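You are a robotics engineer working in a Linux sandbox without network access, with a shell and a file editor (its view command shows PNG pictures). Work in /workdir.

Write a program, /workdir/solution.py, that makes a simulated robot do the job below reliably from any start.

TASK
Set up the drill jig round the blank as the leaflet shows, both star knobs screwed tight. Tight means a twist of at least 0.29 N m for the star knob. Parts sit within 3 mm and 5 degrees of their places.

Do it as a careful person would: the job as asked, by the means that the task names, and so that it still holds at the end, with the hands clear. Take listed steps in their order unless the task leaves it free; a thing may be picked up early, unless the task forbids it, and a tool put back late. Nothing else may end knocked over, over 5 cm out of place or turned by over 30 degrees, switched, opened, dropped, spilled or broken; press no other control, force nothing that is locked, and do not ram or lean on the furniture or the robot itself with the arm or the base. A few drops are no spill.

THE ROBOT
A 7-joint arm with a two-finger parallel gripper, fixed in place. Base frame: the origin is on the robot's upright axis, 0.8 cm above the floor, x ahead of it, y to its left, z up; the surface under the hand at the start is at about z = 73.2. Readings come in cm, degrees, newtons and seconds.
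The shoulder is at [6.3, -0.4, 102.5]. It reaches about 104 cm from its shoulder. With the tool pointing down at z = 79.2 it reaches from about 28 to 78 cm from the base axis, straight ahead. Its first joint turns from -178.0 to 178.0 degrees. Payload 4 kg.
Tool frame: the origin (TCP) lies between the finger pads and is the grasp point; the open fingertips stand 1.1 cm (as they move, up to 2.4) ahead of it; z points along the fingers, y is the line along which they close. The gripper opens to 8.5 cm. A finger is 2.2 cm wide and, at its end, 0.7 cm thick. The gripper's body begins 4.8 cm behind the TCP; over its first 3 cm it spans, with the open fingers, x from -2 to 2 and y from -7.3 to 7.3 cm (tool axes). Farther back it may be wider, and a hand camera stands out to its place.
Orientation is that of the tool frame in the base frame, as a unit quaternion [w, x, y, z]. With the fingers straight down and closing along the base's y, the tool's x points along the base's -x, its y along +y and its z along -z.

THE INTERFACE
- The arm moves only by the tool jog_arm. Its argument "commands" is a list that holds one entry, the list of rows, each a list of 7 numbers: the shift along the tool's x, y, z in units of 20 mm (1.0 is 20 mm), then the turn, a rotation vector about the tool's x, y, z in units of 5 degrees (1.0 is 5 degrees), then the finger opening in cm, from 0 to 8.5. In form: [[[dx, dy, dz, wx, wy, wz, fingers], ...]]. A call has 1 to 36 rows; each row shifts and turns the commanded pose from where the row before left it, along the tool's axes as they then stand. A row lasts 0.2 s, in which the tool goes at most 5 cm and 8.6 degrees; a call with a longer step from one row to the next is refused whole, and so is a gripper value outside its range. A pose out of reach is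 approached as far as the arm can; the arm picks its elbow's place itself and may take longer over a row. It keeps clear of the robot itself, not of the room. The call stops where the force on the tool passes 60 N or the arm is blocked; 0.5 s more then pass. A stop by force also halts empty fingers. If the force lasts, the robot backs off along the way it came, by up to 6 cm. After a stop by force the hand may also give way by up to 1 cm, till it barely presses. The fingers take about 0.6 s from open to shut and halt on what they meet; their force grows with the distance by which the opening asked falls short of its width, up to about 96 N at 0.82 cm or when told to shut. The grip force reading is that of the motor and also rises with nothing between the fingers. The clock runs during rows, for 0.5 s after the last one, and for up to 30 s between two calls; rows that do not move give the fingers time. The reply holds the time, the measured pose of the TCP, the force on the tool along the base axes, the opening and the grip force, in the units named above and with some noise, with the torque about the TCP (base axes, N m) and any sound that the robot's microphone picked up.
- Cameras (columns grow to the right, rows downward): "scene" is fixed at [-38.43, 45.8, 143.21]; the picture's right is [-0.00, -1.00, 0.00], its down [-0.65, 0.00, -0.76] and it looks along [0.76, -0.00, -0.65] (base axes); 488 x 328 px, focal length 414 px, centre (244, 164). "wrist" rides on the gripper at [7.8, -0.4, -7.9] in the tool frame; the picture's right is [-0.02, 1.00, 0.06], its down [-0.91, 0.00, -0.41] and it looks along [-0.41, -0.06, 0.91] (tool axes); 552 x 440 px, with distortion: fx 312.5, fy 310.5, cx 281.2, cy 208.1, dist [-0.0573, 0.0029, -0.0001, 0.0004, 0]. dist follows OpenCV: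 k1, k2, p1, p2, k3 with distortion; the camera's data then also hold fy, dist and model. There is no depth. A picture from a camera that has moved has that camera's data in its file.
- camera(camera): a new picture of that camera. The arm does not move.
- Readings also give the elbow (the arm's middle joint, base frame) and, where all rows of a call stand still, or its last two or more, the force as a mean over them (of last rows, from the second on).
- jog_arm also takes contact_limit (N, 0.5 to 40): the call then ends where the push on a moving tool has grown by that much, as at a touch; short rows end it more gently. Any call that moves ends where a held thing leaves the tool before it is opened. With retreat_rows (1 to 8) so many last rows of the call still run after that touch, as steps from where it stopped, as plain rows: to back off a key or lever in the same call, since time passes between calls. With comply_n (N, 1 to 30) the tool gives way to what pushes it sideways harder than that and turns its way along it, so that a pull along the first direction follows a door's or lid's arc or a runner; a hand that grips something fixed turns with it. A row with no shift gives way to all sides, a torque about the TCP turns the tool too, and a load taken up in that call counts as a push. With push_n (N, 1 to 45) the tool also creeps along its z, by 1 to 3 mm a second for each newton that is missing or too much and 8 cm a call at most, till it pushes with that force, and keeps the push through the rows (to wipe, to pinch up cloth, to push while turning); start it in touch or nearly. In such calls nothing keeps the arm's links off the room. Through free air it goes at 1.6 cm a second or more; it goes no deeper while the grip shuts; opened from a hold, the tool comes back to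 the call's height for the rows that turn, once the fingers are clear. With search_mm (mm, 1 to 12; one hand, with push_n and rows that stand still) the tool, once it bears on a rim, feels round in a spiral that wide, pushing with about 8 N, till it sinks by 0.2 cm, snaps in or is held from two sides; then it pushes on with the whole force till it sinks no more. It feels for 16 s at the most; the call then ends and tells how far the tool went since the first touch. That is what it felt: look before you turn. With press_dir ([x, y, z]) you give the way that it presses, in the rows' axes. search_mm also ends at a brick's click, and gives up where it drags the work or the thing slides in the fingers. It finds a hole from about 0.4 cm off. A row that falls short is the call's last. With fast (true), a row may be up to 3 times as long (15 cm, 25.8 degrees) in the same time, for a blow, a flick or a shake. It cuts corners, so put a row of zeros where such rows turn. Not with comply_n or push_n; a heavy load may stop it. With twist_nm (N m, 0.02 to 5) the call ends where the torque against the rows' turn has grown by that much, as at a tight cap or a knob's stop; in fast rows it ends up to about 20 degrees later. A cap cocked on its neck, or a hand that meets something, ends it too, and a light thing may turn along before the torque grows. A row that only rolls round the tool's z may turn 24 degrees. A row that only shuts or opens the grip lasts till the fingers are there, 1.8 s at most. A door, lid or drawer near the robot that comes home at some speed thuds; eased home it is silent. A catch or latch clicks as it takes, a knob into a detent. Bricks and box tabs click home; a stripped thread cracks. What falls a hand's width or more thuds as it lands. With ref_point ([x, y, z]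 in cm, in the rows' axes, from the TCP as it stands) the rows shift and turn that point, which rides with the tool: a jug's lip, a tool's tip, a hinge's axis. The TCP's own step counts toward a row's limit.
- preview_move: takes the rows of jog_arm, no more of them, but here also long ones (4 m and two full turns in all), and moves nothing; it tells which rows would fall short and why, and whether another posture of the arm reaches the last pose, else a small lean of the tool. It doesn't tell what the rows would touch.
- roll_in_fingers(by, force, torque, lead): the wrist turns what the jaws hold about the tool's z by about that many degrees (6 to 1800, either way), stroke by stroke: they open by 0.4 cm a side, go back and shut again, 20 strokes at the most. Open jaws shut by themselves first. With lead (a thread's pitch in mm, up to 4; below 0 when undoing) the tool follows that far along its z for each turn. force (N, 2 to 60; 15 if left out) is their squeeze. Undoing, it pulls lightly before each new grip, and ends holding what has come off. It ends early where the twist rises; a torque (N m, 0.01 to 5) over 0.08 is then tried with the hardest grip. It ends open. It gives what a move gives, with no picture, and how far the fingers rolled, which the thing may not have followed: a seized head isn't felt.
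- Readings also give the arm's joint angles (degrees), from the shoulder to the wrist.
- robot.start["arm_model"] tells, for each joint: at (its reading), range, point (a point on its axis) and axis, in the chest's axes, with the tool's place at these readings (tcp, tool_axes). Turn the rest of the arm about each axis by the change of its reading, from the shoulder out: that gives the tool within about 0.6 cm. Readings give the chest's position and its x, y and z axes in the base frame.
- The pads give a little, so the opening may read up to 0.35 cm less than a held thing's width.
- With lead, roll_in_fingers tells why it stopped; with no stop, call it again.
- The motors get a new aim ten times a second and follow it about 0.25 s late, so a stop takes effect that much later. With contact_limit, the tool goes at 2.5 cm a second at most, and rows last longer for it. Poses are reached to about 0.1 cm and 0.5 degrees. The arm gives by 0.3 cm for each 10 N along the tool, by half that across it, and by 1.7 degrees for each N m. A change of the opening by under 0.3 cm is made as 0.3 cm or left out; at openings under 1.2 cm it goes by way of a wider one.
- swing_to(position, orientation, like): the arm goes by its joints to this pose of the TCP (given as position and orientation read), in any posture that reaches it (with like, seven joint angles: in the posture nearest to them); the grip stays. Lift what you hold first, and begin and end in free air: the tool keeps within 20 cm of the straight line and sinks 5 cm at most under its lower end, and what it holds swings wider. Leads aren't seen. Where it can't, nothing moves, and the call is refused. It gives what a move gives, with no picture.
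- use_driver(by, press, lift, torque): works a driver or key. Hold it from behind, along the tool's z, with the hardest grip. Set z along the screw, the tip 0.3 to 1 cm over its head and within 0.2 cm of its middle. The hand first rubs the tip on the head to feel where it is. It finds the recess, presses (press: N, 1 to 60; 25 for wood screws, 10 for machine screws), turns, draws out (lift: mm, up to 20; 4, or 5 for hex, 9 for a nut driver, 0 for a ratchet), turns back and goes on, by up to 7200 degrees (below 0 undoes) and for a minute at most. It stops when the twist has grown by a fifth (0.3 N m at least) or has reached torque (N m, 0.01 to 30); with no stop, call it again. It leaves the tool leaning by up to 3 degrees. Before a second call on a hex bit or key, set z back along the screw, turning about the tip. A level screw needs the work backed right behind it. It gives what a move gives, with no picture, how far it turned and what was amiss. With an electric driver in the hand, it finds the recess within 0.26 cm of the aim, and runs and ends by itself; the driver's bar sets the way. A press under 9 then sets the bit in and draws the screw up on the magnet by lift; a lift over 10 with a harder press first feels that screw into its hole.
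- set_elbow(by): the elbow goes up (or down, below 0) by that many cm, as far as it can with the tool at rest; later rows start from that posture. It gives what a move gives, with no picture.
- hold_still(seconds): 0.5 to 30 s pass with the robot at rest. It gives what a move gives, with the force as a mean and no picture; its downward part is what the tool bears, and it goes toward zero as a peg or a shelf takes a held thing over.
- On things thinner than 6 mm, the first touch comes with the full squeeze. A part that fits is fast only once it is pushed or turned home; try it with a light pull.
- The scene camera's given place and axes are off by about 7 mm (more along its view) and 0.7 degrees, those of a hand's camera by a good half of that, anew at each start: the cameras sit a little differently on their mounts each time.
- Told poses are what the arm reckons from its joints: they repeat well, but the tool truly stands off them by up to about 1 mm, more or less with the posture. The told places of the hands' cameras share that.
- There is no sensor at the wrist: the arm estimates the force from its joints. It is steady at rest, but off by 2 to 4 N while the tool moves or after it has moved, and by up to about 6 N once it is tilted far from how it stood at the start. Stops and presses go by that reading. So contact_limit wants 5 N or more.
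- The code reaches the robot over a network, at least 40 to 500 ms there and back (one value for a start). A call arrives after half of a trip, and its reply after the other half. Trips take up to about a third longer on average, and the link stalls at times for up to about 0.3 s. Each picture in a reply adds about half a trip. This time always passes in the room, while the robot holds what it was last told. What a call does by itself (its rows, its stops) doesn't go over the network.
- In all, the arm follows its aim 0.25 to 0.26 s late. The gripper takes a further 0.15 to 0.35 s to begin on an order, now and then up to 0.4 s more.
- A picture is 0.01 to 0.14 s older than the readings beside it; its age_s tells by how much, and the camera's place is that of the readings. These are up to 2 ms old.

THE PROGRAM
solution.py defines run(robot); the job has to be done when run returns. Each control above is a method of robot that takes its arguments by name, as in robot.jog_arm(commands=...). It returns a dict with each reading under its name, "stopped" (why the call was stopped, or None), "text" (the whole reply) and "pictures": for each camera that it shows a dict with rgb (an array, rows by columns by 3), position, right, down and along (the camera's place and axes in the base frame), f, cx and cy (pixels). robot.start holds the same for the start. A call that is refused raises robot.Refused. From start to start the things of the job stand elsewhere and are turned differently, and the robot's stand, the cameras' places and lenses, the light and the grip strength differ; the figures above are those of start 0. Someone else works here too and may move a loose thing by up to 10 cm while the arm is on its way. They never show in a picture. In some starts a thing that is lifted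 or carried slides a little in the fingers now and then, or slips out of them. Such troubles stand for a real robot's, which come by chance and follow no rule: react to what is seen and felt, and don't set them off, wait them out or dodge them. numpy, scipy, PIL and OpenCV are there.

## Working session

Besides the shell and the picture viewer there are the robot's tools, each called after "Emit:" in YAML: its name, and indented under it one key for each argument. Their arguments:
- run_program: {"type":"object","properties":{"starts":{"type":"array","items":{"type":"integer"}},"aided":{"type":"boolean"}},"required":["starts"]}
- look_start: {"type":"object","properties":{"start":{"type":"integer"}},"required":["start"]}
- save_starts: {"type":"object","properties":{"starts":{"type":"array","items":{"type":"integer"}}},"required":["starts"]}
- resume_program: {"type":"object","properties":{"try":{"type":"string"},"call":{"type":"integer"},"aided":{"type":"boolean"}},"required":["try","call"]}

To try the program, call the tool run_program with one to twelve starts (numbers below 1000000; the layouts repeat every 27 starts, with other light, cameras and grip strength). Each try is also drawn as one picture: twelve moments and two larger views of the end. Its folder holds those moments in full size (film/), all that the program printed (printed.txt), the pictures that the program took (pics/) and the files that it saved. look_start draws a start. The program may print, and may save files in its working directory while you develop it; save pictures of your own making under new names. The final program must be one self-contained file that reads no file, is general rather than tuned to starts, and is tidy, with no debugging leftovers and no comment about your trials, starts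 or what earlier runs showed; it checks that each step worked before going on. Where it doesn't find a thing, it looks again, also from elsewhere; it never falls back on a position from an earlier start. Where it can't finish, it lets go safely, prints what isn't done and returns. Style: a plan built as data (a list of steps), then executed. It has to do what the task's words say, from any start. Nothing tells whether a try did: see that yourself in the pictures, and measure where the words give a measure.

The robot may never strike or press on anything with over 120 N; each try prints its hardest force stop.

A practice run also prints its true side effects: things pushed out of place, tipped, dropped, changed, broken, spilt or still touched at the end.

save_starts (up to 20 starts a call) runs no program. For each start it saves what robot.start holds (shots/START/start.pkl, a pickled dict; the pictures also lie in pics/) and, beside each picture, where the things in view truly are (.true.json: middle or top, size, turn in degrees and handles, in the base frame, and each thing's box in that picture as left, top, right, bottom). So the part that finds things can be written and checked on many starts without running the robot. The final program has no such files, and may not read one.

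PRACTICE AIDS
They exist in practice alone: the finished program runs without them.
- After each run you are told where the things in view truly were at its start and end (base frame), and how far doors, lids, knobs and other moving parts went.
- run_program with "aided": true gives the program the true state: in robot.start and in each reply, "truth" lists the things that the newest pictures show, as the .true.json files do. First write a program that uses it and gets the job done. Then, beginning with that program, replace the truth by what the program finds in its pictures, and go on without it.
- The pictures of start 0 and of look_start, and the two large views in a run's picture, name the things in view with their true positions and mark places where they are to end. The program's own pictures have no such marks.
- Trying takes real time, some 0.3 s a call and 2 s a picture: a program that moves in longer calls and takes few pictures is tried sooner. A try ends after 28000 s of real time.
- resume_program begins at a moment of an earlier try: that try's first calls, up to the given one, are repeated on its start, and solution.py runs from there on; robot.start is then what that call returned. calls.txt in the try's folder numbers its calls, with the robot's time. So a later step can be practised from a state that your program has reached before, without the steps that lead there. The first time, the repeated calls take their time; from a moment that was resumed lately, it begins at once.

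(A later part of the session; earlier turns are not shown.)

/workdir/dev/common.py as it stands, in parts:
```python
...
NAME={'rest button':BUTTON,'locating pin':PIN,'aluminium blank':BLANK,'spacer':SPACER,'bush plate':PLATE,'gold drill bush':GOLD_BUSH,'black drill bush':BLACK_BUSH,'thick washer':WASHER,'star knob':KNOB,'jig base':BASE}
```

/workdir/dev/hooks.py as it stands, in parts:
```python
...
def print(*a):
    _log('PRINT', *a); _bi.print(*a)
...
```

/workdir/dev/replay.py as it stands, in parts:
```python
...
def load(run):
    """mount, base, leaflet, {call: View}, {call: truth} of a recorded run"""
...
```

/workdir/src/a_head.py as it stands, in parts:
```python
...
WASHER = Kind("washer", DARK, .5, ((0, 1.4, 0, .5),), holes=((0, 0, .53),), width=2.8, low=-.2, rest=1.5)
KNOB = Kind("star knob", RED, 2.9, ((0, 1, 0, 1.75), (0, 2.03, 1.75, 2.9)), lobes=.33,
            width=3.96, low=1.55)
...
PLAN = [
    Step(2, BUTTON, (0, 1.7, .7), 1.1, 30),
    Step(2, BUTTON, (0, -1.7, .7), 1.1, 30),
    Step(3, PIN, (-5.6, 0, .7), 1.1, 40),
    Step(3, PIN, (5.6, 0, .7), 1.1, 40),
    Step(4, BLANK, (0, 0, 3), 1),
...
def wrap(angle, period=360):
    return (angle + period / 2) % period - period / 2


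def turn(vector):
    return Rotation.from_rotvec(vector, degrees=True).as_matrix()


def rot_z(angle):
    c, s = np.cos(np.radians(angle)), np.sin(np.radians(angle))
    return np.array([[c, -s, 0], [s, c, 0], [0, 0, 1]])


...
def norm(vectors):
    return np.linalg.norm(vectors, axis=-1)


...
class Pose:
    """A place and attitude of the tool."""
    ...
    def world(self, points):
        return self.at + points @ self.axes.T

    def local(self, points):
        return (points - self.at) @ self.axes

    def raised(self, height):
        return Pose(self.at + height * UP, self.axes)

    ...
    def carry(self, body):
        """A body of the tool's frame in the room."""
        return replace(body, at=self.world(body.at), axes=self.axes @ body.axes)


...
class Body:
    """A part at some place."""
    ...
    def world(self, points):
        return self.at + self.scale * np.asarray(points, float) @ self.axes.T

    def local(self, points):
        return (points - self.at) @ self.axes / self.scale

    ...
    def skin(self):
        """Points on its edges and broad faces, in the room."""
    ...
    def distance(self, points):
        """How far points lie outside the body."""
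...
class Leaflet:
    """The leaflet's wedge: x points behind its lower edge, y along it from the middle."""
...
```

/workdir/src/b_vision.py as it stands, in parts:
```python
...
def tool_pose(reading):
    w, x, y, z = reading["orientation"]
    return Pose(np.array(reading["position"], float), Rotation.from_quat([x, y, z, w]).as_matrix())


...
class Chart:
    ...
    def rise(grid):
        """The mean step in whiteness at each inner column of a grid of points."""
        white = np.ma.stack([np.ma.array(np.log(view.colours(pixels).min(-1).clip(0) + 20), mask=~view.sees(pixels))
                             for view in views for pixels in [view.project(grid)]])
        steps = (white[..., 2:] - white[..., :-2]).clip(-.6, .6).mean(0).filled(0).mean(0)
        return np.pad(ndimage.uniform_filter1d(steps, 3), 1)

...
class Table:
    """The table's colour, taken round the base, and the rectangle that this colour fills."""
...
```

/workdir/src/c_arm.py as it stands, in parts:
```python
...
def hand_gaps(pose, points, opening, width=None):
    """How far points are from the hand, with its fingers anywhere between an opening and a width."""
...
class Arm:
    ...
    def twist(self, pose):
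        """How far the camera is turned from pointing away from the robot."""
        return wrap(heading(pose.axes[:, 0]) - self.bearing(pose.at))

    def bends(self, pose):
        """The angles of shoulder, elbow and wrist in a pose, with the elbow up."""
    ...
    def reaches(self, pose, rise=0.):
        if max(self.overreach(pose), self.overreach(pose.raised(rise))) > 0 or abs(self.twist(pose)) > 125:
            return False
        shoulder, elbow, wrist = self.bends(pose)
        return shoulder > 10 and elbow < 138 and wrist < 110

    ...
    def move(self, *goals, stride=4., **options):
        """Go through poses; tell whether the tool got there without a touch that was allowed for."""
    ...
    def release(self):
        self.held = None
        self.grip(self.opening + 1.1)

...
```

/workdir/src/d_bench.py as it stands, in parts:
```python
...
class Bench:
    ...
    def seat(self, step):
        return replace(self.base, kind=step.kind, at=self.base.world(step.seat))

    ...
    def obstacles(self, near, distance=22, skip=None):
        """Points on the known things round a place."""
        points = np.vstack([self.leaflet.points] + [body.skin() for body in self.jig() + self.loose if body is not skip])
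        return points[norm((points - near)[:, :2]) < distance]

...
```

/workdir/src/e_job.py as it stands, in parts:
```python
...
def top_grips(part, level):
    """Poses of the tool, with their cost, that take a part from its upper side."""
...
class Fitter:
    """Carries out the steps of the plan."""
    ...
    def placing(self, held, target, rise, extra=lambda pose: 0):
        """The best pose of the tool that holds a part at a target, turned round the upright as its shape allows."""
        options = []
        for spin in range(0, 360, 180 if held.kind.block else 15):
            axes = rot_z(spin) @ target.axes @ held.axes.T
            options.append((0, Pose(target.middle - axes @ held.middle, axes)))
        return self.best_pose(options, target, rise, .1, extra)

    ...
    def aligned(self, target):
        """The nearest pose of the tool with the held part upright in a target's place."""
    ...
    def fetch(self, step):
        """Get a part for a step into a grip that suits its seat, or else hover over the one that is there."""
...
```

```bash
cd /workdir && cat src/e_job.py; cat dev/hooks.py dev/build.sh
```

```text
# ---------------------------------------------------------------- the work

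def top_grips(part, level):
    """Poses of the tool, with their cost, that take a part from its upper side."""
    kind = part.kind
    for azimuth, tilt, lean, slide in product(range(0, 360, 180 if kind.block else 6), range(-16 * bool(part.tip), 53, 4),
                                              (0, -4, 4) if kind.block else (0,), (0, 3) if kind.block else (0,)):
        axes = part.axes @ hand_axes(azimuth, tilt, lean)
        spot = part.world(kind.low * UP - slide * rot_z(azimuth)[:, 0])
        pose = Pose(spot - axes @ [-min(tilt, 15) / 30, 0, tip_reach(part.width)], axes)
        short = max(0, level + .12 - pose.world(hand_skin(part.width))[:, 2].min())
        yield abs(tilt) + 4 * abs(lean) + 3 * slide, pose.raised(short)


def side_grips(part, level):
    """Poses of the tool, with their cost, that take a toppled round part by its head."""
    _, _, foot, top = max(part.kind.drums, key=lambda drum: drum[1])
    head = part.world(max((foot + top) / 2, top - 1) * UP)
    for azimuth, tilt in product(heading(part.axes[2]) + np.arange(0, 360, 10), range(-180, 180, 4)):
        axes = part.axes @ hand_axes(azimuth, tilt)
        if axes[2, 2] < -.3 and abs(axes[2, 1]) < .55:
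            for x, depth in ((0, .9), (0, .7), (.3, .55), (-.3, .55), (.55, .45), (-.55, .45), (0, .4), (.6, .3), (-.6, .3)):
                pose = Pose(head - axes @ [x, 0, tip_reach(part.width) - depth], axes)
                if min(pose.world(hand_skin(gap))[:, 2].min() for gap in (part.width, part.opening)) > level + .12:
                    yield arccos(-axes[2, 2]) / 3 + 30 * abs(axes[2, 1]) - 15 * depth, pose


class Fitter:
    """Carries out the steps of the plan."""

    def __init__(self, robot):
        self.arm = Arm(robot)
        self.bench = Bench(self.arm)

    def best_pose(self, options, part, rise, least, extra=lambda pose: 0):
        """The cheapest of (cost, pose) options round a part, counting the room for the hand; or None."""
        arm, rated, best = self.arm, [], (np.inf, None)
        points = self.bench.obstacles(part.at, skip=part)
        points = points[points[:, 2] > part.skin()[:, 2].min() + (-.3 if part.tip else max(part.kind.low, 0) + .3)]
        clutter = self.bench.clutter[norm(self.bench.clutter - part.at) < 16]
        for cost, pose in options:
            gap = hand_gaps(pose, points, part.opening, part.width).min(initial=9) if arm.reaches(pose, rise) else -9
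            if gap > least:
                crowding = 25 * max(0, .9 - gap) ** 2 + 2 * np.sqrt(np.sum(hand_gaps(pose, clutter, part.opening) < .3))
                rated.append((cost + crowding + abs(arm.twist(pose)) / 30, pose))
        for cost, pose in sorted(rated, key=lambda option: option[0]):
            if cost < best[0]:
                best = min(best, (cost + extra(pose), pose), key=lambda option: option[0])
        return best[1]

    def placing(self, held, target, rise, extra=lambda pose: 0):
        """The best pose of the tool that holds a part at a target, turned round the upright as its shape allows."""
        options = []
        for spin in range(0, 360, 180 if held.kind.block else 15):
            axes = rot_z(spin) @ target.axes @ held.axes.T
            options.append((0, Pose(target.middle - axes @ held.middle, axes)))
        return self.best_pose(options, target, rise, .1, extra)

    def fits_in(self, held, step):
        """Whether a part held this way can go straight to its seat."""
        most = 6 if step.screw else 34 if held.kind.block else 18
        return 180 - held.tip < most and self.placing(held, self.bench.seat(step), step.entry + 1) is not None

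    @staticmethod
    def resting(held):
        """The attitude in which a held part can be put on the table: upright, else lying; or None."""
        sideways = turn([0, 90, 0]) @ rot_z(-heading(held.axes[2]))
        for axes in [np.eye(3)] if held.kind.block else [np.eye(3), sideways]:
            up = axes[2] @ held.axes.T
            if min(hand_skin(held.width) @ up) > min(held.skin() @ up) + (.05 if held.tip > 170 else .2) and up[2] < -.35:
                return axes
        return None

    def pick(self, part, step):
        """Take a loose part, by the grip that needs the fewest changes on the way to its seat."""
        def detour(pose):
            held = pose.take(part)
            if self.fits_in(held, step):
                return 0
            axes = self.resting(held)
            return np.inf if axes is None else 20 if axes[2, 2] > .5 else 80

        arm, bench = self.arm, self.bench
        grips = top_grips if part.tip < 40 or part.kind.block else side_grips
        pose = self.best_pose(grips(part, bench.level), part, 3, -.1 if part.tip else -.3, detour)
        if not pose:
            raise Trouble(f"the {part.kind.name} cannot be reached")
        arm.fingers = WIDE if part.kind.block else part.opening + 1
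        bench.travel(arm.within_reach(pose.raised(4.5)))
        seen = bench.refind(part, arm.look())
        bench.loose.remove(part)
        if not seen:
            raise Trouble(f"the {part.kind.name} is not where it was")
        change = rot_z(wrap(seen.yaw - part.yaw, 180) if part.kind.block else 0)
        pose = Pose(seen.at + change @ (pose.at - part.at), change @ pose.axes)
        arm.fingers = seen.opening
        arm.move(pose.raised(2.4), stride=1.5)
        if not arm.move(pose, stride=.4, contact_limit=12) and arm.pose.at[2] > pose.at[2] + .3:
            raise Trouble(f"the fingers met something on their way to the {part.kind.name}")
        self.close_on(seen)

    def close_on(self, part):
        """Shut the fingers, which centre the part and square it to the pads."""
        arm = self.arm
        arm.grip(0)
        if not -.45 < arm.opening - part.width < .3:
            raise Trouble(f"the fingers missed the {part.kind.name}")
        held = arm.pose.take(part)
        across = held.axes[:, 1] if part.kind.block else [0, 1, 0] - held.axes[1, 2] * held.axes[:, 2]
        square = np.degrees(np.cross(across * np.sign(across[1]) / norm(across), [0, 1, 0]))
        arm.held = held.moved(np.array([0, -held.top[1], 0, *square, 0]), np.eye(3))

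    def set_down(self):
        """Put the held part on a free spot: upright if the grip allows, else lying square to the robot."""
        def awkwardness(pose):
            points = pose.world(np.vstack([hand_skin(held.opening), held.skin()]))
            if np.any(relief(points) > np.maximum(points[:, 2] - .3, bench.level)):
                return np.inf
            return abs(abs(arm.twist(pose)) - 80) if target.tip else 0

        arm, bench, held = self.arm, self.bench, self.arm.held
        axes, relief = self.resting(held), bench.relief(.5)
        for spot in bench.free_spots(held.size):
            target = held.posed(spot, np.eye(3) if axes is None else axes)
            if held.kind.block:
                target = held.posed(spot, rot_z(arm.bearing(spot)))
            target.at[2] += bench.level - target.skin()[:, 2].min()
            pose = self.placing(held, target, 3, awkwardness)
            if pose:
                break
        else:
            raise Trouble(f"there is no free spot for the {held.kind.name}")
        bench.carry(pose.raised(1))
        arm.lower(pose.at[2] - .3, 6, stride=.1)
        arm.release()
        arm.rise(4, stride=1)
        target = target.posed(target.middle, rot_z(pose.carry(held).yaw)) if not target.tip else bench.inspect(target)
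        if target.match > .45:
            bench.loose.append(target)

    def see_held(self, view):
        """Find how the part sits in the fingers. Only a large part shows how far it has slid down."""
        held = view.tool.carry(self.arm.held)
        block, lobes = held.kind.block, held.kind.lobes
        slack = [.5, .06, .4, .3, 4, .7] if block else [.4, .05, 0, 0, 0, 4 * bool(lobes)]
        tries = [fit(replace(held, at=held.at + view.tool.axes @ [x, 0, z]), [view], slack,
                     (12, 7, 4, 2) if block else (8, 5, 3, 2), frame=view.tool.axes)
                 for x in (0, -.45, .45) for z in ((0, .4, .8) if block else (0,))]
        best = max(tries, key=lambda body: body.match - norm(body.at - held.at) / 10)
        if best.match > .35:
            self.arm.held = view.tool.take(best)

    def aligned(self, target):
        """The nearest pose of the tool with the held part upright in a target's place."""
        held = self.arm.pose.carry(self.arm.held)
        lean = np.degrees(np.cross(held.axes[:, 2], UP))
        change = turn(lean * (norm(lean) > (0 if held.kind.block else 2)))
        if held.kind.block:
            change = rot_z(wrap(target.yaw - held.yaw, 180)) @ change
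        return Pose(target.at + change @ (self.arm.pose.at - held.at), change @ self.arm.pose.axes)

    def insert(self, step):
        """Bring the held part over its seat, feel it in and push it home."""
        arm, bench = self.arm, self.bench
        entry = step.entry * bench.base.scale
        pose = self.placing(arm.held, bench.seat(step), entry + 1)
        if not pose:
            raise Trouble(f"the {step.kind.name} cannot be put in as it is held")
        bench.carry(pose.raised(entry + 1))
        for attempt in range(5):
            view = arm.look()
            self.see_held(view)
            bench.track_jig(view)
            goal = self.aligned(bench.seat(step))
            rim = goal.at[2] + entry
            arm.move(goal.raised(entry + .8), stride=1)
            arm.lower(rim - min(entry, 1.2), 8)
            if arm.pose.at[2] > rim + .25 and not step.kind.block and not attempt:
                arm.held.at += (arm.pose.at[2] - rim) * UP
            elif step.screw:
                if self.start_thread():
                    return
            else:
                if arm.pose.at[2] > rim - .28:
                    arm.push(10, np.zeros((4, 6)), search_mm=3 + attempt)
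                if arm.pose.at[2] < rim - (.05 if attempt > 1 else .2):
                    arm.lower(goal.at[2] - 1.6, step.push)
                if arm.pose.at[2] < goal.at[2] + .55:
                    return
            arm.rise(rim + 1 - arm.pose.at[2], stride=.6)
        raise Trouble(f"the {step.kind.name} does not go in")

    def start_thread(self):
        """Turn the held knob onto its stud; tell whether it then resists a light pull."""
        arm = self.arm
        arm.push(8, np.tile([0, 0, 0, 0, 0, 2.], (min(20, int(arm.joints[6] + 165) // 10), 1)))
        arm.rise(.1)
        return not arm.move(arm.pose.raised(.6), stride=.06, contact_limit=5)

    def tighten(self, step):
        """Screw the knob on its stud down till it is tight."""
        arm, seat = self.arm, self.bench.seat(step)
        for _ in range(6):
            if not arm.held:
                tips = seat.world((step.kind.low + .2) * UP)
                arm.move(Pose(tips, arm.pose.axes).backed(tip_reach(seat.width)), stride=.5, contact_limit=12)
            arm.held = None
            reading = arm.note(arm.robot.roll_in_fingers(by=1080, force=20, torque=TIGHT, lead=PITCH))
            arm.fingers = arm.opening
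            if "rose to the torque" in reading["text"]:
                return
        raise Trouble("the star knob does not get tight")

    def press(self, step):
        """Press a part that stands proud home with the fingertips."""
        arm, seat = self.arm, self.bench.seat(step)
        arm.grip(1.45 * seat.scale if step.kind in (SPACER, WASHER) else 0)
        pose = Pose(np.array([*seat.at[:2], seat.skin()[:, 2].max()]), arm.pose.axes).backed(tip_reach(arm.opening))
        arm.move(pose.raised(step.entry + .5), stride=1)
        arm.lower(pose.at[2] - 1.6, 40)
        arm.rise(1)
        arm.fingers = seat.opening

    def proud(self, step):
        """Rise, and tell how high a part stands over its seat."""
        self.arm.rise(max(step.entry, 2) + 2)
        view = self.arm.look()
        self.bench.track_jig(view)
        seat = self.bench.seat(step)
        tries = [fit(replace(seat, at=seat.at + height * UP, axes=rot_z(seat.yaw + spin)), [view],
                     [.04, .04, .4, 0, 0, 10 if seat.kind.lobes else .3], (6, 4, 2), self.bench.jig())
                 for height in np.arange(0, min(step.entry, 2) + .1, .3)
                 for spin in range(0, 60 if seat.kind.lobes else 1, 15)]
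        best = max(tries, key=lambda body: body.match)
        if best.match < .45 or norm((best.at - seat.at)[:2]) > .3:
            raise Trouble(f"the {step.kind.name} is not in its seat")
        return best.at[2] - seat.at[2]

    def on_seat(self, part, step):
        """Whether a loose part happens to stand in a step's seat, or right over it."""
        seat = self.bench.seat(step)
        askew = part.tip or part.kind.block and abs(wrap(part.yaw - seat.yaw, 180)) > 3
        return part.kind is step.kind and not askew and norm((part.at - seat.at)[:2]) < .3

    def fetch(self, step):
        """Get a part for a step into a grip that suits its seat, or else hover over the one that is there."""
        arm, bench = self.arm, self.bench
        for _ in range(6):
            parts = [body for body in bench.loose if body.kind is step.kind
                     and not any(self.on_seat(body, other) for other in PLAN if other is not step)]
            if not parts:
                raise Trouble(f"no {step.kind.name} is in sight")
            part = min(parts, key=lambda body: (not self.on_seat(body, step), not body.tip, bench.base.distance(body.at)))
            if self.on_seat(part, step):
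                pose, arm.fingers = self.best_pose(top_grips(part, bench.level), part, 0, -.3), part.opening
                if pose:
                    bench.travel(pose)
                    bench.loose.remove(part)
                    return
            self.pick(part, step)
            if self.fits_in(arm.held, step):
                return
            self.set_down()
        raise Trouble(f"no grip suits the {step.kind.name}")

    def attempt(self, step):
        self.fetch(step)
        if self.arm.held:
            self.insert(step)
        if step.screw:
            self.tighten(step)
        elif self.arm.held:
            self.arm.release()
        for _ in range(3):
            height = self.proud(step)
            if height < .2:
                return
            (self.tighten if step.screw else self.press)(step)
        raise Trouble(f"the {step.kind.name} stands {height:.1f} cm proud")

    def let_go(self):
        """Put down whatever is held and lift the open hand clear."""
        arm = self.arm
        for _ in range(2):
            with suppress(Trouble, arm.robot.Refused):
                if arm.held:
                    self.set_down()
        with suppress(Trouble, arm.robot.Refused):
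            if arm.fingers == 0:
                arm.release()
            arm.rise(max(0, self.bench.level + 18 - arm.pose.at[2]), stride=2)

    def carry_out(self, step):
        """Do a step; after a trouble, look the table over and try again."""
        for again in range(6):
            try:
                if again or not self.bench.table:
                    self.bench.survey()
                self.attempt(step)
                self.bench.done.append(step)
                return True
            except (Trouble, self.arm.robot.Refused) as trouble:
                print(f"Picture {step.panel} of the leaflet: {trouble}.")
                self.let_go()
        return False


def run(robot):
    fitter = Fitter(robot)
    for step in PLAN:
        if not fitter.carry_out(step):
            print("Stopped. Not fitted:", ", ".join(left.kind.name for left in PLAN[PLAN.index(step):]))
            return
    fitter.let_go()
    print("The jig is set up and both knobs are tight.")


# ---- DEV HOOKS (not part of the final file)
import pickle as _pk, traceback as _tb, builtins as _bi
np.set_printoptions(precision=2, suppress=True, linewidth=220)
_LOG = {}
def _log(*a):
    if 'txt' not in _LOG: _LOG['txt'] = open(_LOG.get('name', 'log.txt'), 'w')
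    _bi.print(*a, file=_LOG['txt'], flush=True)
def print(*a):
    _log('PRINT', *a); _bi.print(*a)
def _s(x):
    if isinstance(x, Body): return '<%s %s y%.1f t%.1f m%.2f>' % (x.kind.name, x.at, x.yaw, np.degrees(np.arccos(np.clip(x.axes[2, 2], -1, 1))), x.match)
    if isinstance(x, Pose): return '<%s %s>' % (x.at, hand_angles(x.axes))
    if isinstance(x, Step): return '#%d:%s' % (PLAN.index(x), x.kind.name)
    if isinstance(x, View): return 'view'
    if isinstance(x, float): return '%.2f' % x
    return str(x)[:80]
class _Rec:
    def __init__(s, robot, save=True):
        s._r, s.start, s.Refused, s._n, s._p = robot, robot.start, robot.Refused, 0, 0
        s._f = open('log.pkl', 'wb') if save else None
        s._dump('start', {}, robot.start)
    def _dump(s, name, k, o):
        if not s._f: return
        o = dict(o); o['pictures'] = {c: {**p, 'rgb': cv2.imencode('.png', np.asarray(p['rgb']))[1]} for c, p in o.get('pictures', {}).items()}
        _pk.dump((name, k, o), s._f); s._f.flush()
    def __getattr__(s, name):
        def call(**k):
            o = getattr(s._r, name)(**k); s._n += 1; s._dump(name, k, o)
            opt = {a: b for a, b in k.items() if a not in ('commands', 'press_dir')}
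            if name == 'camera':
                s._p += 1; _log('    %d pic %d' % (s._n, s._p)); _LOG['truth'] = o.get('truth')
            elif 'position' in o:
                r = k['commands'][0] if 'commands' in k else [[0]]
                _log('    %d t%.0f %s n%d g%.1f %s -> %s F%s M%s op%.2f/%.0f %s' % (s._n, o['t'], name[:4], len(r), r[-1][-1], opt or '', _s(tool_pose(o)), np.round(o['wrist_force']), np.array(o['moment']), o['opening'], o['grasp_force'], (o['stopped'] or '')[-90:]), o.get('fingers rolled', ''), 'SHORT' * ('out of reach' in o['text']), 'J%s' % np.round(o['joint angles']).astype(int))
            else: _log('    %d %s %s' % (s._n, name, o['text'][:300]))
            return o
        return call
def _trace(cls, name, after=None):
    f = getattr(cls, name, None)
    if not f: return
    def g(self, *a, **k):
        if not after: _log(name, *map(_s, a))
        r = f(self, *a, **k)
        if after: _log(' ', name, *map(_s, a), '=>', _s(r), after(self, r))
        return r
    setattr(cls, name, g)
def _true(b):
    T = _LOG.get('truth')
    if not T or b is None: return ''
    t = min(T, key=lambda t: norm(b.middle - t['centre']) + 5 * (t['name'].split()[-1] != b.kind.name.split()[-1]))
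    return 'TRUE %s err %s tilt %s yaw %s' % (t['name'], np.array([*(b.middle - t['centre'])[:2], b.at[2] - t['foot_top_z'][0]]), t.get('tilt'), t.get('yaw'))
for _n in ('attempt', 'pick', 'set_down', 'insert', 'press', 'tighten', 'let_go'): _trace(Fitter, _n)
_trace(Fitter, 'see_held', lambda s, r: _s(s.arm.held) + _s(s.arm.pose.carry(s.arm.held)) + _true(s.arm.pose.carry(s.arm.held)))
_trace(Fitter, 'close_on', lambda s, r: _s(s.arm.held))
_trace(Fitter, 'proud', lambda s, r: _true(s.bench.seat([p for p in PLAN if p not in s.bench.done][0])) if len(s.bench.done) < len(PLAN) else '')
_trace(Fitter, 'start_thread', lambda s, r: '')
_trace(Bench, 'inspect', lambda s, r: _true(r))
_trace(Bench, 'refind', lambda s, r: _true(r))
_trace(Bench, 'track_jig', lambda s, r: _true(r))
_trace(Bench, 'survey', lambda s, r: '\n     ' + '\n     '.join(map(_s, s.loose)))
_trace(Bench, 'find_jig', lambda s, r: '%s s%.3f %s' % (_s(s.base), s.base.scale, s.arm.mount.error))
_run = run
def run(robot, save=True):
    try: _run(_Rec(robot, save))
    except Exception: print(_tb.format_exc()[-700:])
_POS = {'0': [39.4, 28.9, 103.8], '1': [31.2, 37.5, 105.8], '2': [-3.3, 44.7, 102.3], '3': [7.6, 36.9, 107.6], '4': [47.5, 9.5, 102.1], '5': [46.0, 2.4, 107.0], '6': [45.2, 8.4, 106.9], '7': [22.9, 39.8, 102.1], '8': [26.0, 37.8, 107.2], '9': [43.8, 32.1, 105.5], '10': [12.0, 48.9, 101.2], '11': [42.6, 7.9, 109.2], '12': [-1.8, 45.9, 101.8], '13': [49.1, -19.6, 102.4], '14': [-7.7, 45.3, 99.7], '15': [-8.9, 45.1, 100.9], '16': [26.7, 37.5, 108.1], '17': [45.5, 29.6, 106.4], '18': [42.3, 8.8, 106.5], '19': [44.8, 10.3, 106.0], '20': [11.0, 40.8, 99.5], '21': [13.8, 46.4, 104.8], '22': [40.4, 22.0, 109.4], '23': [19.3, 37.6, 105.3], '24': [45.8, 5.2, 103.5], '25': [17.5, 42.5, 108.3], '26': [10.9, 36.0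, 110.3], '27': [35.8, 28.9, 101.9], '28': [16.4, 43.0, 108.3], '29': [33.7, 30.1, 100.2], '30': [15.2, 43.5, 104.3], '31': [45.8, 4.4, 106.1], '32': [48.3, 7.4, 102.3], '33': [45.7, 4.6, 106.2]}
def _which(robot):
    k = min(_POS, key=lambda k: norm(np.array(_POS[k]) - robot.start['position']))
    return int(k) if norm(np.array(_POS[k]) - robot.start['position']) < .2 else -1
#!/bin/bash
# dev/build.sh [final] [extra.py]
cd /workdir; cat src/*.py > solution.py
if [ "$1" != final ]; then cat dev/hooks.py $1 >> solution.py; fi
python3 -c "import ast;ast.parse(open('/workdir/solution.py').read())" && wc -l solution.py
```

```bash
cd /workdir && ls dev runs | head -120; echo ---; cat dev/common.py; echo ---; cat dev/t6.py; echo ---; cat dev/t13.py; echo ---; cat dev/replay.py; echo ---; cat dev/par.sh
```

```text
dev:
around.sh
basic.py
build.sh
cal0.pkl
cal1.pkl
common.py
det.pkl
fallen.pkl
hooks.py
leaf.pkl
leaf2.pkl
leafstat.py
mont.py
par.sh
pos.json
replay.py
short.sh
t1.py
t10.py
t11.py
t12.py
t13.py
t13b.py
t14.py
t15.py
t16.py
t17.py
t18.py
t2.py
t20.py
t21.py
t22.py
t23.py
t24.py
t25.py
t26.py
t3.py
t4.py
t5.py
t5a.py
t5b.py
t6.py
t6b.py
t6c.py
t7.py
t8.py
t8b.py
t9.py
tr.py
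v0.py
x1.py
x2.py

runs:
003_start4
004_start0
005_start0
005_start1
005_start10
005_start11
005_start14
005_start15
005_start16
005_start2
005_start22
005_start26
005_start3
005_start5
006_start10
007_start10
008_start10
009_start2
010_start2
010_start3
010_start5
010_start8
011_start0
011_start1
011_start13
011_start14
011_start17
011_start18
011_start4
011_start6
011_start7
011_start9
---
import pickle,glob,time,sys,os,json
exec(''.join(open(f).read() for f in sorted(glob.glob('/workdir/src/*.py'))))
np.set_printoptions(precision=2,suppress=True,linewidth=200)
def load5(d):
    L=pickle.load(open(d+'/log.pkl','rb')); st=L[0][1]
    m=Mount(st,st['pictures']['wrist']); b=spot_base(View(st['pictures']['scene']),Chart([6,0],np.eye(3),100,100,.3),75.8)
    V=[View(o['pictures']['wrist'],m,r['opening']) for t,o,r in L[1:7]]
    S=[(v,outline_base(v,b.top)) for v in V]
    base=calibrate(m,[s for s in S if s[1]])
    V=[View(o['pictures']['wrist'],m,r['opening']) for t,o,r in L[1:7]]
    V2=[View(o['pictures']['wrist'],m,r['opening']) for t,o,r in L[7:15]]
    T={}
    for t,o,r in L:
        for th in o.get('truth',[]):
            T[(th['name'],round(th['centre'][0]),round(th['centre'][1]))]=th
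    TT=[]
    for th in T.values():
        if not any(u['name']==th['name'] and np.hypot(*(np.array(u['centre'])-th['centre'])[:2])<1 for u in TT): TT.append(th)
    return L,m,base,V,V2,TT
NAME={'rest button':BUTTON,'locating pin':PIN,'aluminium blank':BLANK,'spacer':SPACER,'bush plate':PLATE,'gold drill bush':GOLD_BUSH,'black drill bush':BLACK_BUSH,'thick washer':WASHER,'star knob':KNOB,'jig base':BASE}
---
exec(open('/workdir/dev/common.py').read())
c0=confirm; ALL=[]
def confirm(*a):
    b=c0(*a); ALL.append(b); return b
for d in sorted(glob.glob('runs/005_*')):
    L,m,base,V,V2,T=load5(d); t0=time.time(); ALL.clear()
    lf=find_leaflet(V,base,heading(base.at-[6,0,0]))
    for v in V+V2: v.mask(lf.points)
    chart=Chart(lf.at-10*lf.axes[:,0],lf.axes,30,46,.12)
    F=find_parts(V2,chart,base,table_tint(V,base),[s.kind for s in PLAN])
    bad=[]; E=[]
    for f in F:
        near=min(T,key=lambda t:norm(f.at[:2]-t['centre'][:2])); dd=norm(f.at[:2]-near['centre'][:2])
        if dd>.6 or NAME[near['name']] is not f.kind: bad.append((f.kind.name,near['name'] if dd<1 else '?','%.2f'%f.match))
        else: E.append([dd,abs(f.at[2]-near['foot_top_z'][0])])
    marg=min((f.match-max([a.match for a in ALL if a.kind is not f.kind and norm((a.at-f.at)[:2])<1.5]+[0]),f.kind.name) for f in F)
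    false=max((a.match,a.kind.name) for a in ALL if all(norm((a.at-f.at)[:2])>1.5 for f in F))
    print(d[14:],len(F),'min %.2f %s'%min((f.match,f.kind.name) for f in F),'margin %.2f %s'%marg,'false %.2f %s'%false,np.max(E,0),bad,'%.1fs'%(time.time()-t0))
---
exec(open('/workdir/dev/common.py').read())
LF=pickle.load(open('dev/leaf2.pkl','rb'))
class R: pass
for i in (map(int,sys.argv[1:]) if sys.argv[1:] else range(27)):
    r=R(); r.start=pickle.load(open(f'shots/{i}/start.pkl','rb')); f=Fitter(r); b=f.bench; t0=time.time()
    T=json.load(open(f'shots/{i}/pics/000_scene.true.json'))['things']; s=T[0]['size'][0]/22.4
    B=[Body(NAME[t['name']],np.array([*t['centre'][:2],t['foot_top_z'][0]]),rot_z(t.get('yaw') or 0),s) for t in T if t['name'] in NAME]
    b.base,b.loose=B[0],B[1:]; x=LF[i]; b.leaflet=Leaflet(np.array([x[0],x[1],b.level]),rot_z(np.degrees(x[2])),21.6*x[4]); b.clutter=np.zeros((0,3)); out=[]
    for step in PLAN:
        P=[p for p in b.loose if p.kind is step.kind]
        if P:
            part=P[0]
            ways=[(cost+(0 if d else 20),way,d) for cost,way in f.grips(part) for d in [f.fits_in(f.grip_pose(part,*way).take(part),step)]]
            if not ways: out.append('%s:NONE'%part.kind.name)
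            else:
                c,w,d=min(ways); pose=f.grip_pose(part,*w); gap=hand_gaps(pose,b.obstacles(part.at,part),part.opening,part.kind.width*s).min(initial=9)
                if w[1]>8 or w[2] or w[3] or not d or gap<.4: out.append('%s:%s%s g%.1f'%(part.kind.name.split()[-1],w[1:] if w[2] or w[3] else w[1],'' if d else ' STAGE',gap))
            b.loose.remove(part)
        b.done.append(step)
    print(i,' | '.join(out),'%.0fs'%(time.time()-t0),flush=True)
---
# offline replay of a recorded run: R=records(dir); views(dir) gives (call number, View, truth)
exec(open('/workdir/dev/common.py').read())
def records(d):
    f=open(d+'/log.pkl','rb'); R=[]
    while True:
        try: R.append(pickle.load(f))
        except Exception: return R
def dec(o):
    o=dict(o); o['pictures']={c:{**p,'rgb':cv2.imdecode(p['rgb'],1)} for c,p in o.get('pictures',{}).items()}; return o
def pic(R,n): return dec(R[n][2])['pictures']['wrist']['rgb'][...,::-1].copy()
if __name__=='__main__' and len(sys.argv)>2 and sys.argv[0].endswith('replay.py'):
    ims=[]; cache={}
    for a in sys.argv[2:]:
        d,ns=a.split(':'); R=cache.setdefault(d,records(glob.glob('/workdir/runs/%s_start%s'%tuple(d.split('/')))[0]))
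        for n in ns.split(','):
            im=pic(R,int(n)); cv2.putText(im,d+':'+n,(5,20),0,.7,(0,255,0),2); ims.append(im)
    c=min(len(ims),int(sys.argv[1])); ims+=[0*ims[0]]*(-len(ims)%c); im=np.vstack([np.hstack(ims[i:i+c]) for i in range(0,len(ims),c)])
    k=min(1,1500/im.shape[1]); cv2.imwrite('/tmp/a.png',cv2.resize(im,None,fx=k,fy=k,interpolation=cv2.INTER_AREA))
def load(run):
    """mount, base, leaflet, {call: View}, {call: truth} of a recorded run"""
    R=records('/workdir/runs/%s_start%s'%tuple(run.split('/'))); st=dec(R[0][2]); m=Mount(st,st['pictures']['wrist']); P={}; T={}
    for i,(n,k,o) in enumerate(R):
        op=o.get('opening',None) if 'opening' in o else op
        if n=='camera' and k['camera']=='wrist': P[i]=(dec(o)['pictures']['wrist'],op); T[i]=o.get('truth')
    b=spot_base(View(st['pictures']['scene']),Chart([6,0],np.eye(3),100,100,.3),75.8); ks=list(P)
    V=[View(P[i][0],m,P[i][1]) for i in ks[:6]]
    base=calibrate(m,[s for s in [(v,outline_base(v,b.top)) for v in V] if s[1]])
    lf=find_leaflet(V,base,heading(base.at-[6,0,0]))
    class Lazy(dict):
        def __missing__(s,i): v=View(P[i][0],m,P[i][1]); v.mask(lf.points); v.rgb=P[i][0]['rgb']; return v
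    Z=Lazy(); return m,base,lf,Table([Z[k] for k in ks[6:14]],Chart(lf.at-10*lf.axes[:,0],lf.axes,30,46,.12),base),ks,Z,T,R
def crop(v,c,size=48,out=140,bodies=()):
    p=v.project(np.array(c)); im=cv2.resize(cv2.getRectSubPix(v.rgb,(size,size),tuple(map(float,p))),(out,out),interpolation=cv2.INTER_CUBIC)[...,::-1].copy()
    for b,col in zip(bodies,((0,255,0),(255,0,255),(255,255,0))):
        for q in v.project(b.world(b.outline(v.eye)[:,:3])): cv2.circle(im,tuple(((q-p)*out/size+out/2).round().astype(int).tolist()),1,col,-1)
    return im
def sheet(rows):
    w=max(len(r) for r in rows); z=0*[r for r in rows if r][0][0]
    cv2.imwrite('/tmp/a.png',np.vstack([np.hstack(r+[z]*(w-len(r))) for r in rows]))
def fallen(run,file='fallen'):
    d=pickle.load(open('/workdir/dev/%s.pkl'%file,'rb'))[run]; m=Mount(d['start'],d['start']['pictures']['wrist']); m.set_error(d['err']); lf=Leaflet(*d['lf']); V=[]
    for p in d['P']: v=View(p,m,8.5); v.mask(lf.points); v.rgb=p['rgb']; V.append(v)
    return Body(BASE,*d['base']),lf,Table(V[:8],Chart(lf.at-10*lf.axes[:,0],lf.axes,30,46,.12),Body(BASE,*d['base'])),V[:8],V[8:],d['T']
def mosaic(chart,views,z):
    lay=[chart.lay(v,z) for v in views]; w=np.array([b/(1+norm((chart.points-v.eye)[...,:2])) for (a,b),v in zip(lay,views)]).argmax(0)
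    return np.take_along_axis(np.array([a*b[...,None] for a,b in lay]),w[None,...,None],0)[0].clip(0,255).astype(np.uint8)[...,::-1].copy()
---
#!/bin/bash
# par.sh script "args1" "args2" [v]: two halves at once, joined in /tmp/a.png
export OMP_NUM_THREADS=1 OPENBLAS_NUM_THREADS=1; python3 $1 /tmp/b1.png $2 & python3 $1 /tmp/b2.png $3; wait
python3 -c "
import cv2,numpy as np
a,b=cv2.imread('/tmp/b1.png'),cv2.imread('/tmp/b2.png'); ax=0 if '$4' else 1; n=max(a.shape[1-ax],b.shape[1-ax])
a,b=[np.pad(i,[(0,(n-i.shape[k])*(k!=ax)) for k in (0,1)]+[(0,0)]) for i in (a,b)]; cv2.imwrite('/tmp/a.png',np.concatenate([a,b],ax))"
```

```bash
cd /workdir && cat > dev/fake.py <<'EOF'
# kinematic stand-in for the robot, for planning tests
exec(open('/workdir/dev/common.py').read())
LF=pickle.load(open('/workdir/dev/leaf2.pkl','rb'))
class Fake:
    class Refused(Exception): pass
    def __init__(s,i):
        s.start=pickle.load(open(f'/workdir/shots/{i}/start.pkl','rb')); s.pose=tool_pose(s.start); s.width=0; s.trace=[]; s.t=0; s.j7=s.start['joint angles'][6]; s.arm=None
    def jog_arm(s,commands,**k):
        rows=np.array(commands[0]); assert 1<=len(rows)<=36
        for r in rows:
            if norm(r[:3])*2>5 or norm(r[3:6])*5>(24 if not r[:5].any() else 8.6): raise s.Refused('long row %s'%r)
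            old=s.arm.twist(s.pose)
            s.pose=Pose(s.pose.world(2*r[:3]),s.pose.axes@turn(5*r[3:6])); s.t+=.2
            s.j7+=wrap(s.arm.twist(s.pose)-old); s.op=max(r[6],s.width if r[6]==0 else 0)
            s.trace.append((s.pose,s.op,s.arm.held,s.j7))
        s.t+=1
        x,y,z,w=Rotation.from_matrix(s.pose.axes).as_quat()
        return {'position':s.pose.at,'orientation':[w,x,y,z],'opening':s.op,'joint angles':[0,0,0,0,0,0,s.j7],'text':'','stopped':None}
def make(i):
    r=Fake(i); f=Fitter(r); r.arm=f.arm; b=f.bench
    T=json.load(open(f'/workdir/shots/{i}/pics/000_scene.true.json'))['things']; s=T[0]['size'][0]/22.4
    B=[Body(NAME[t['name']],np.array([*t['centre'][:2],t['foot_top_z'][0]]),rot_z(t.get('yaw') or 0),s,1.) for t in T if t['name'] in NAME]
    b.base,b.loose=B[0],B[1:]; x=LF[i]; b.leaflet=lf=Leaflet(np.array([x[0],x[1],b.level]),rot_z(np.degrees(x[2])),21.6*x[4])
    t=b.table=Table.__new__(Table); t.at=lf.at-2*lf.axes[:,0]; t.axes=lf.axes; t.half=np.array([28,38.])
    f.arm.look=lambda: None; b.refind=lambda part,view: part; b.inspect=lambda g: replace(g,match=1.)
    close=f.close_on
    def close_on(p): r.width=p.width; close(p)
    f.close_on=close_on
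    def insert(step):
        entry=step.entry*b.base.scale; pose=f.placing(f.arm.held,b.seat(step),entry+1); b.carry(pose.raised(entry+1)); f.check('carry'); f.arm.move(f.aligned(b.seat(step))); f.arm.release(); f.arm.rise(max(step.entry,2)+2); r.trace.clear()
    f.insert=insert; f.notes=[]
    def check(tag,skip=None):
        hand=part=9; top=0; sh=99; el=0; wr=0
        for k,(pose,op,held,j7) in enumerate(r.trace):
            pts=b.obstacles(pose.at,30,skip); hand=min(hand,hand_gaps(pose,pts,op).min(initial=9)); s_,e_,w_=f.arm.bends(pose); sh=min(sh,s_); el=max(el,e_); wr=max(wr,w_)
            if held:
                h=pose.carry(held); part=min(part,h.distance(pts).min(initial=9)); top=max(top,h.skin()[:,2].min()-b.level)
            if abs(j7)>170: f.notes.append('J7!')
        f.last=(hand,part,top,len(r.trace))
        if hand<.3 or part<.3 or sh<8 or el>140 or wr>112: f.notes.append('%s h%.1f p%.1f s%d e%d w%d'%(tag,hand,part,sh,el,wr))
        f.paths.append((tag,np.array([p.at for p,*_ in r.trace]))); r.trace.clear()
    f.check=check; f.paths=[]
    pick=f.pick
    def pick2(part,step):
        pick(part,step); f.check('pick'); f.notes.append('t%d'%(180-f.arm.held.tip))
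    f.pick=pick2
    sd=f.set_down
    def sd2():
        sd(); f.check('stage',b.loose[-1]); f.notes.append('STAGE%s'%('' if not b.loose[-1].tip else '-lying'))
    f.set_down=sd2
    return r,f
EOF
cat > dev/t13.py <<'EOF'
exec(open('/workdir/dev/fake.py').read())
for i in (map(int,sys.argv[1:]) if sys.argv[1:] else range(27)):
    r,f=make(i); b=f.bench; t0=time.time(); out=[]
    for step in PLAN:
        if any(p.kind is step.kind for p in b.loose):
            f.notes=[]
            try: f.fetch(step); f.insert(step)
            except (Trouble,r.Refused) as e: f.notes.append('TROUBLE %s'%e); f.arm.held=None; r.trace.clear()
            n=[x for x in f.notes if x not in('t0','t4','t8','t3','t7')]
            if n: out.append(step.kind.name.split()[-1]+':'+','.join(n))
        b.done.append(step)
    print(i,' | '.join(out),'%.0fs cpu %.0fs'%(r.t,time.time()-t0),flush=True)
EOF
export OMP_NUM_THREADS=1 OPENBLAS_NUM_THREADS=1; python3 dev/t13.py 0 5 14 2>&1 | tail -20
```

```text
0 pin:t12 274s cpu 5s
Traceback (most recent call last):
  File "/workdir/dev/t13.py", line 7, in <module>
    try: f.fetch(step); f.insert(step)
         ~~~~~~~^^^^^^
  File "<string>", line 1460, in fetch
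  File "<string>", line 45, in pick2
  File "<string>", line 1289, in pick
  File "<string>", line 1054, in travel
  File "<string>", line 973, in right_elbow
AttributeError: 'Fake' object has no attribute 'set_elbow'
```

```bash
cd /workdir && python3 - <<'EOF'
s=open('dev/fake.py').read()
s=s.replace("    def jog_arm(s,commands,**k):","    def set_elbow(s,by): return s.jog_arm([[[0,0,0,0,0,0,8.5]]])\n    def jog_arm(s,commands,**k):")
open('dev/fake.py','w').write(s)
EOF
export OMP_NUM_THREADS=1 OPENBLAS_NUM_THREADS=1; (python3 dev/t13.py $(seq 0 13) > /tmp/o1 2>&1 &  python3 dev/t13.py $(seq 14 26) >/tmp/o2 2>&1; wait); cat /tmp/o1 /tmp/o2 | cut -c1-420
python3 - <<'EOF'
import pickle,glob
print([ (int(d.split('/')[-2]),[int(x) for x in pickle.load(open(d,'rb'))['joint angles']]) for d in glob.glob('/workdir/shots/*/start.pkl') if abs(pickle.load(open(d,'rb'))['joint angles'][2])>25])
EOF
```

```text
0 pin:t12 274s cpu 5s
1  283s cpu 5s
2 pin:t12 283s cpu 5s
3 button:pick h4.3 p9.0 s7 e95 w79 282s cpu 5s
4 button:pick h-0.0 p9.0 s17 e90 w72,t16 | bush:pick h-0.1 p9.0 s38 e82 w62,t16 279s cpu 5s
5 bush:t44,STAGE | washer:carry h-0.5 p1.0 s41 e103 w65 300s cpu 6s
6 bush:pick h0.1 p9.0 s36 e84 w61,t16 286s cpu 5s
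7 bush:pick h-0.1 p9.0 s49 e59 w77,t16 287s cpu 5s
8 knob:TROUBLE the star knob cannot be reached | knob:TROUBLE the star knob cannot be reached 267s cpu 5s
9 button:pick h0.3 p9.0 s24 e86 w82 275s cpu 5s
10 button:carry h1.2 p0.1 s44 e93 w58 293s cpu 5s
11 button:carry h-0.4 p-0.3 s46 e89 w63 | pin:carry h0.3 p0.6 s43 e94 w80 | bush:t24,STAGE 306s cpu 5s
12  291s cpu 5s
13 spacer:pick h0.2 p9.0 s40 e80 w64,t16 | bush:pick h0.2 p9.0 s40 e82 w63,t16 | washer:t48,STAGE-lying,t96,STAGE-lying,t96,STAGE-lying,t96,STAGE-lying,t96,STAGE-lying,t96,STAGE-lying,TROUBLE no grip suits the washer 403s cpu 8s
14 blank:t16 | bush:t28,STAGE 295s cpu 6s
15 button:t12 280s cpu 5s
16 plate:carry h1.7 p0.2 s44 e89 w75 | bush:t20,STAGE | washer:carry h0.3 p0.7 s48 e78 w78 | knob:t32,STAGE 314s cpu 5s
17 button:carry h-0.3 p-0.3 s36 e105 w49 | pin:t12 | bush:t12 | bush:carry h-0.2 p-0.4 s43 e80 w67 292s cpu 5s
18 bush:t16 281s cpu 5s
19 pin:t16 | knob:pick h0.1 p9.0 s42 e74 w70 275s cpu 5s
20 button:t28,STAGE | blank:carry h0.3 p-0.4 s44 e88 w83 | bush:t16 286s cpu 5s
21  293s cpu 5s
22 blank:t28 280s cpu 5s
23 blank:t16 | bush:t16 | knob:pick h-0.3 p9.0 s45 e66 w78,carry h0.3 p1.0 s51 e59 w70 281s cpu 5s
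24 bush:pick h0.3 p9.0 s48 e67 w70,t52,STAGE | bush:t16 303s cpu 5s
25 bush:t12 280s cpu 5s
26 button:pick h2.1 p9.0 s4 e107 w84 | pin:t12 | blank:t24 281s cpu 5s
[(33, [-36, 23, -62, 87, 20, 81, 152]), (5, [-45, 40, -93, 86, 41, 95, 135]), (11, [-41, 25, -81, 87, 25, 88, 140]), (13, [1, 26, 40, 81, -17, 78, -140]), (6, [-32, 24, -65, 86, 22, 83, 145]), (19, [-29, 24, -65, 87, 22, 82, 142]), (24, [-36, 25, -64, 91, 23, 77, 149]), (55, [-19, 23, -64, 81, 20, 88, 136]), (31, [-36, 23, -62, 87, 20, 81, 152]), (22, [7, 15, -33, 81, 8, 84, 139]), (18, [-39, 24, -76, 91, 23, 82, 141]), (32, [-24, 25, -51, 88, 20, 76, 150]), (4, [-22, 25, -52, 89, 20, 75, 147])]
```

```bash
cd /workdir && cat > /tmp/t.py <<'EOF'
exec(open('/workdir/dev/fake.py').read())
for i,kind in ((8,KNOB),(13,WASHER),(16,KNOB)):
    r,f=make(i); b=f.bench
    k=[s.kind for s in PLAN].index(kind); b.done=PLAN[:k]; b.loose=[p for p in b.loose if p.kind in [s.kind for s in PLAN[k:]]]
    print(i,'scale',b.base.scale,'level',b.level)
    for p in b.loose:
        print(' ',p.kind.name,b.base.local(p.at)*p.scale,'leaf',(p.at-b.leaflet.at)@b.leaflet.axes,'half %.1f'%b.leaflet.half,'r %.0f'%norm(p.at[:2]))
        if p.kind is kind:
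            pts=b.obstacles(p.at,skip=p); pts=pts[pts[:,2]>p.at[2]+max(kind.low,0)+.3]; best={}
            for c,pose in top_grips(p,b.level):
                if f.arm.reaches(pose,3):
                    g=hand_gaps(pose,pts,p.opening,p.width).min(initial=9)
                    if g>best.get(c,(-9,))[0]: best[c]=(g,f.arm.twist(pose))
            print('    ',' '.join('%d:%.2f/%d'%(c,*best[c]) for c in sorted(best)))
EOF
python3 /tmp/t.py; ls shots/13/pics shots/8/pics; python3 - <<'EOF'
import cv2,numpy as np
ims=[cv2.imread(f'/workdir/shots/{i}/pics/000_scene.png') for i in (8,13,16)]
cv2.imwrite('/tmp/a.png',np.hstack(ims))
EOF
```

```text
8 scale 1.0758928571428572 level 74.5
  star knob [-20.3   19.16   0.  ] leaf [ 6.51 21.89  0.  ] half 19.7 r 82
     16:-1.37/24 20:-1.38/-23 24:-1.39/-23 28:-1.39/-23 32:-1.13/-35 36:-0.77/-59 40:-0.46/-65 44:-0.39/-65 48:-0.37/-65 52:-0.33/-66
13 scale 1.017857142857143 level 74.2
  washer [-25.47  20.33   1.4 ] leaf [ 9.19 27.35  1.4 ] half 21.7 r 85
     16:-1.37/-18 20:-0.62/-36 24:-0.08/-49 28:0.20/-49 32:0.62/-55 36:0.94/-55 40:1.38/-61 44:1.54/-61 48:1.46/-61 52:1.42/-55
  washer [-25.89  11.78   1.4 ] leaf [ 0.64 27.12  1.4 ] half 21.7 r 77
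     4:2.86/66 8:2.49/72 12:2.14/72 16:1.62/78 20:2.02/-83 24:2.65/-71 28:2.69/-71 32:2.64/-71 36:2.73/-78 40:2.65/-78 44:2.64/-78 48:2.92/-78 52:3.02/-78
  star knob [ 24.84 -16.9    0.  ] leaf [-24.08 -25.66   0.  ] half 21.7 r 52
16 scale 1.0223214285714286 level 73.7
  star knob [-30.65  12.6    0.  ] leaf [ 1.07 28.23  0.  ] half 20.4 r 89
     32:1.98/-20 36:2.08/-26 40:2.20/-33 44:2.67/-39 48:2.82/-33 52:3.11/-45
shots/13/pics:
000_scene.json
000_scene.png
000_scene.true.json
000_wrist.json
000_wrist.png
000_wrist.true.json

shots/8/pics:
000_scene.json
000_scene.png
000_scene.true.json
000_wrist.json
000_wrist.png
000_wrist.true.json
```

View /tmp/a.png

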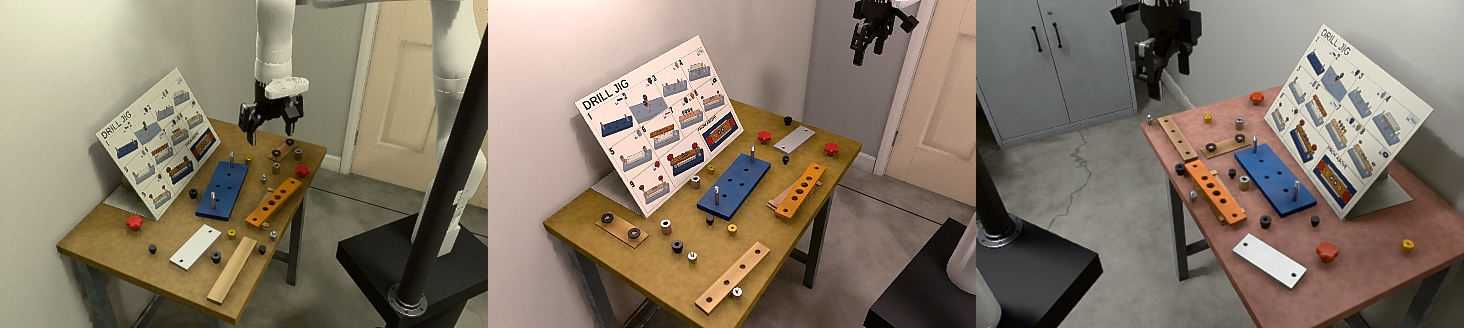

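```bash
cd /workdir && python3 - <<'EOF'
import cv2,numpy as np
def c(i,x,y,w=130): 
    im=cv2.imread(f'/workdir/shots/{i}/pics/000_scene.png'); return cv2.resize(cv2.getRectSubPix(im,(w,w),(x,y)),(480,480),interpolation=cv2.INTER_CUBIC)
cv2.imwrite('/tmp/a.png',np.hstack([c(8,135,190),c(13,125,190),c(16,400,180)]))
EOF
python3 -c "
import json
for i in (8,13):
    d=json.load(open(f'/workdir/shots/{i}/pics/000_scene.true.json')); print(d.keys()); print([t['name'] for t in d['things']])
"
```

```text
dict_keys(['time_s', 'things'])
['jig base', 'locating pin', 'rest button', 'locating pin', 'rest button', 'aluminium blank', 'bush plate', 'gold drill bush', 'black drill bush', 'black drill bush', 'gold drill bush', 'spacer', 'thick washer', 'spacer', 'thick washer', 'star knob']
dict_keys(['time_s', 'things'])
['jig base', 'locating pin', 'rest button', 'locating pin', 'rest button', 'aluminium blank', 'bush plate', 'gold drill bush', 'black drill bush', 'black drill bush', 'gold drill bush', 'spacer', 'thick washer', 'spacer', 'thick washer', 'star knob']
```

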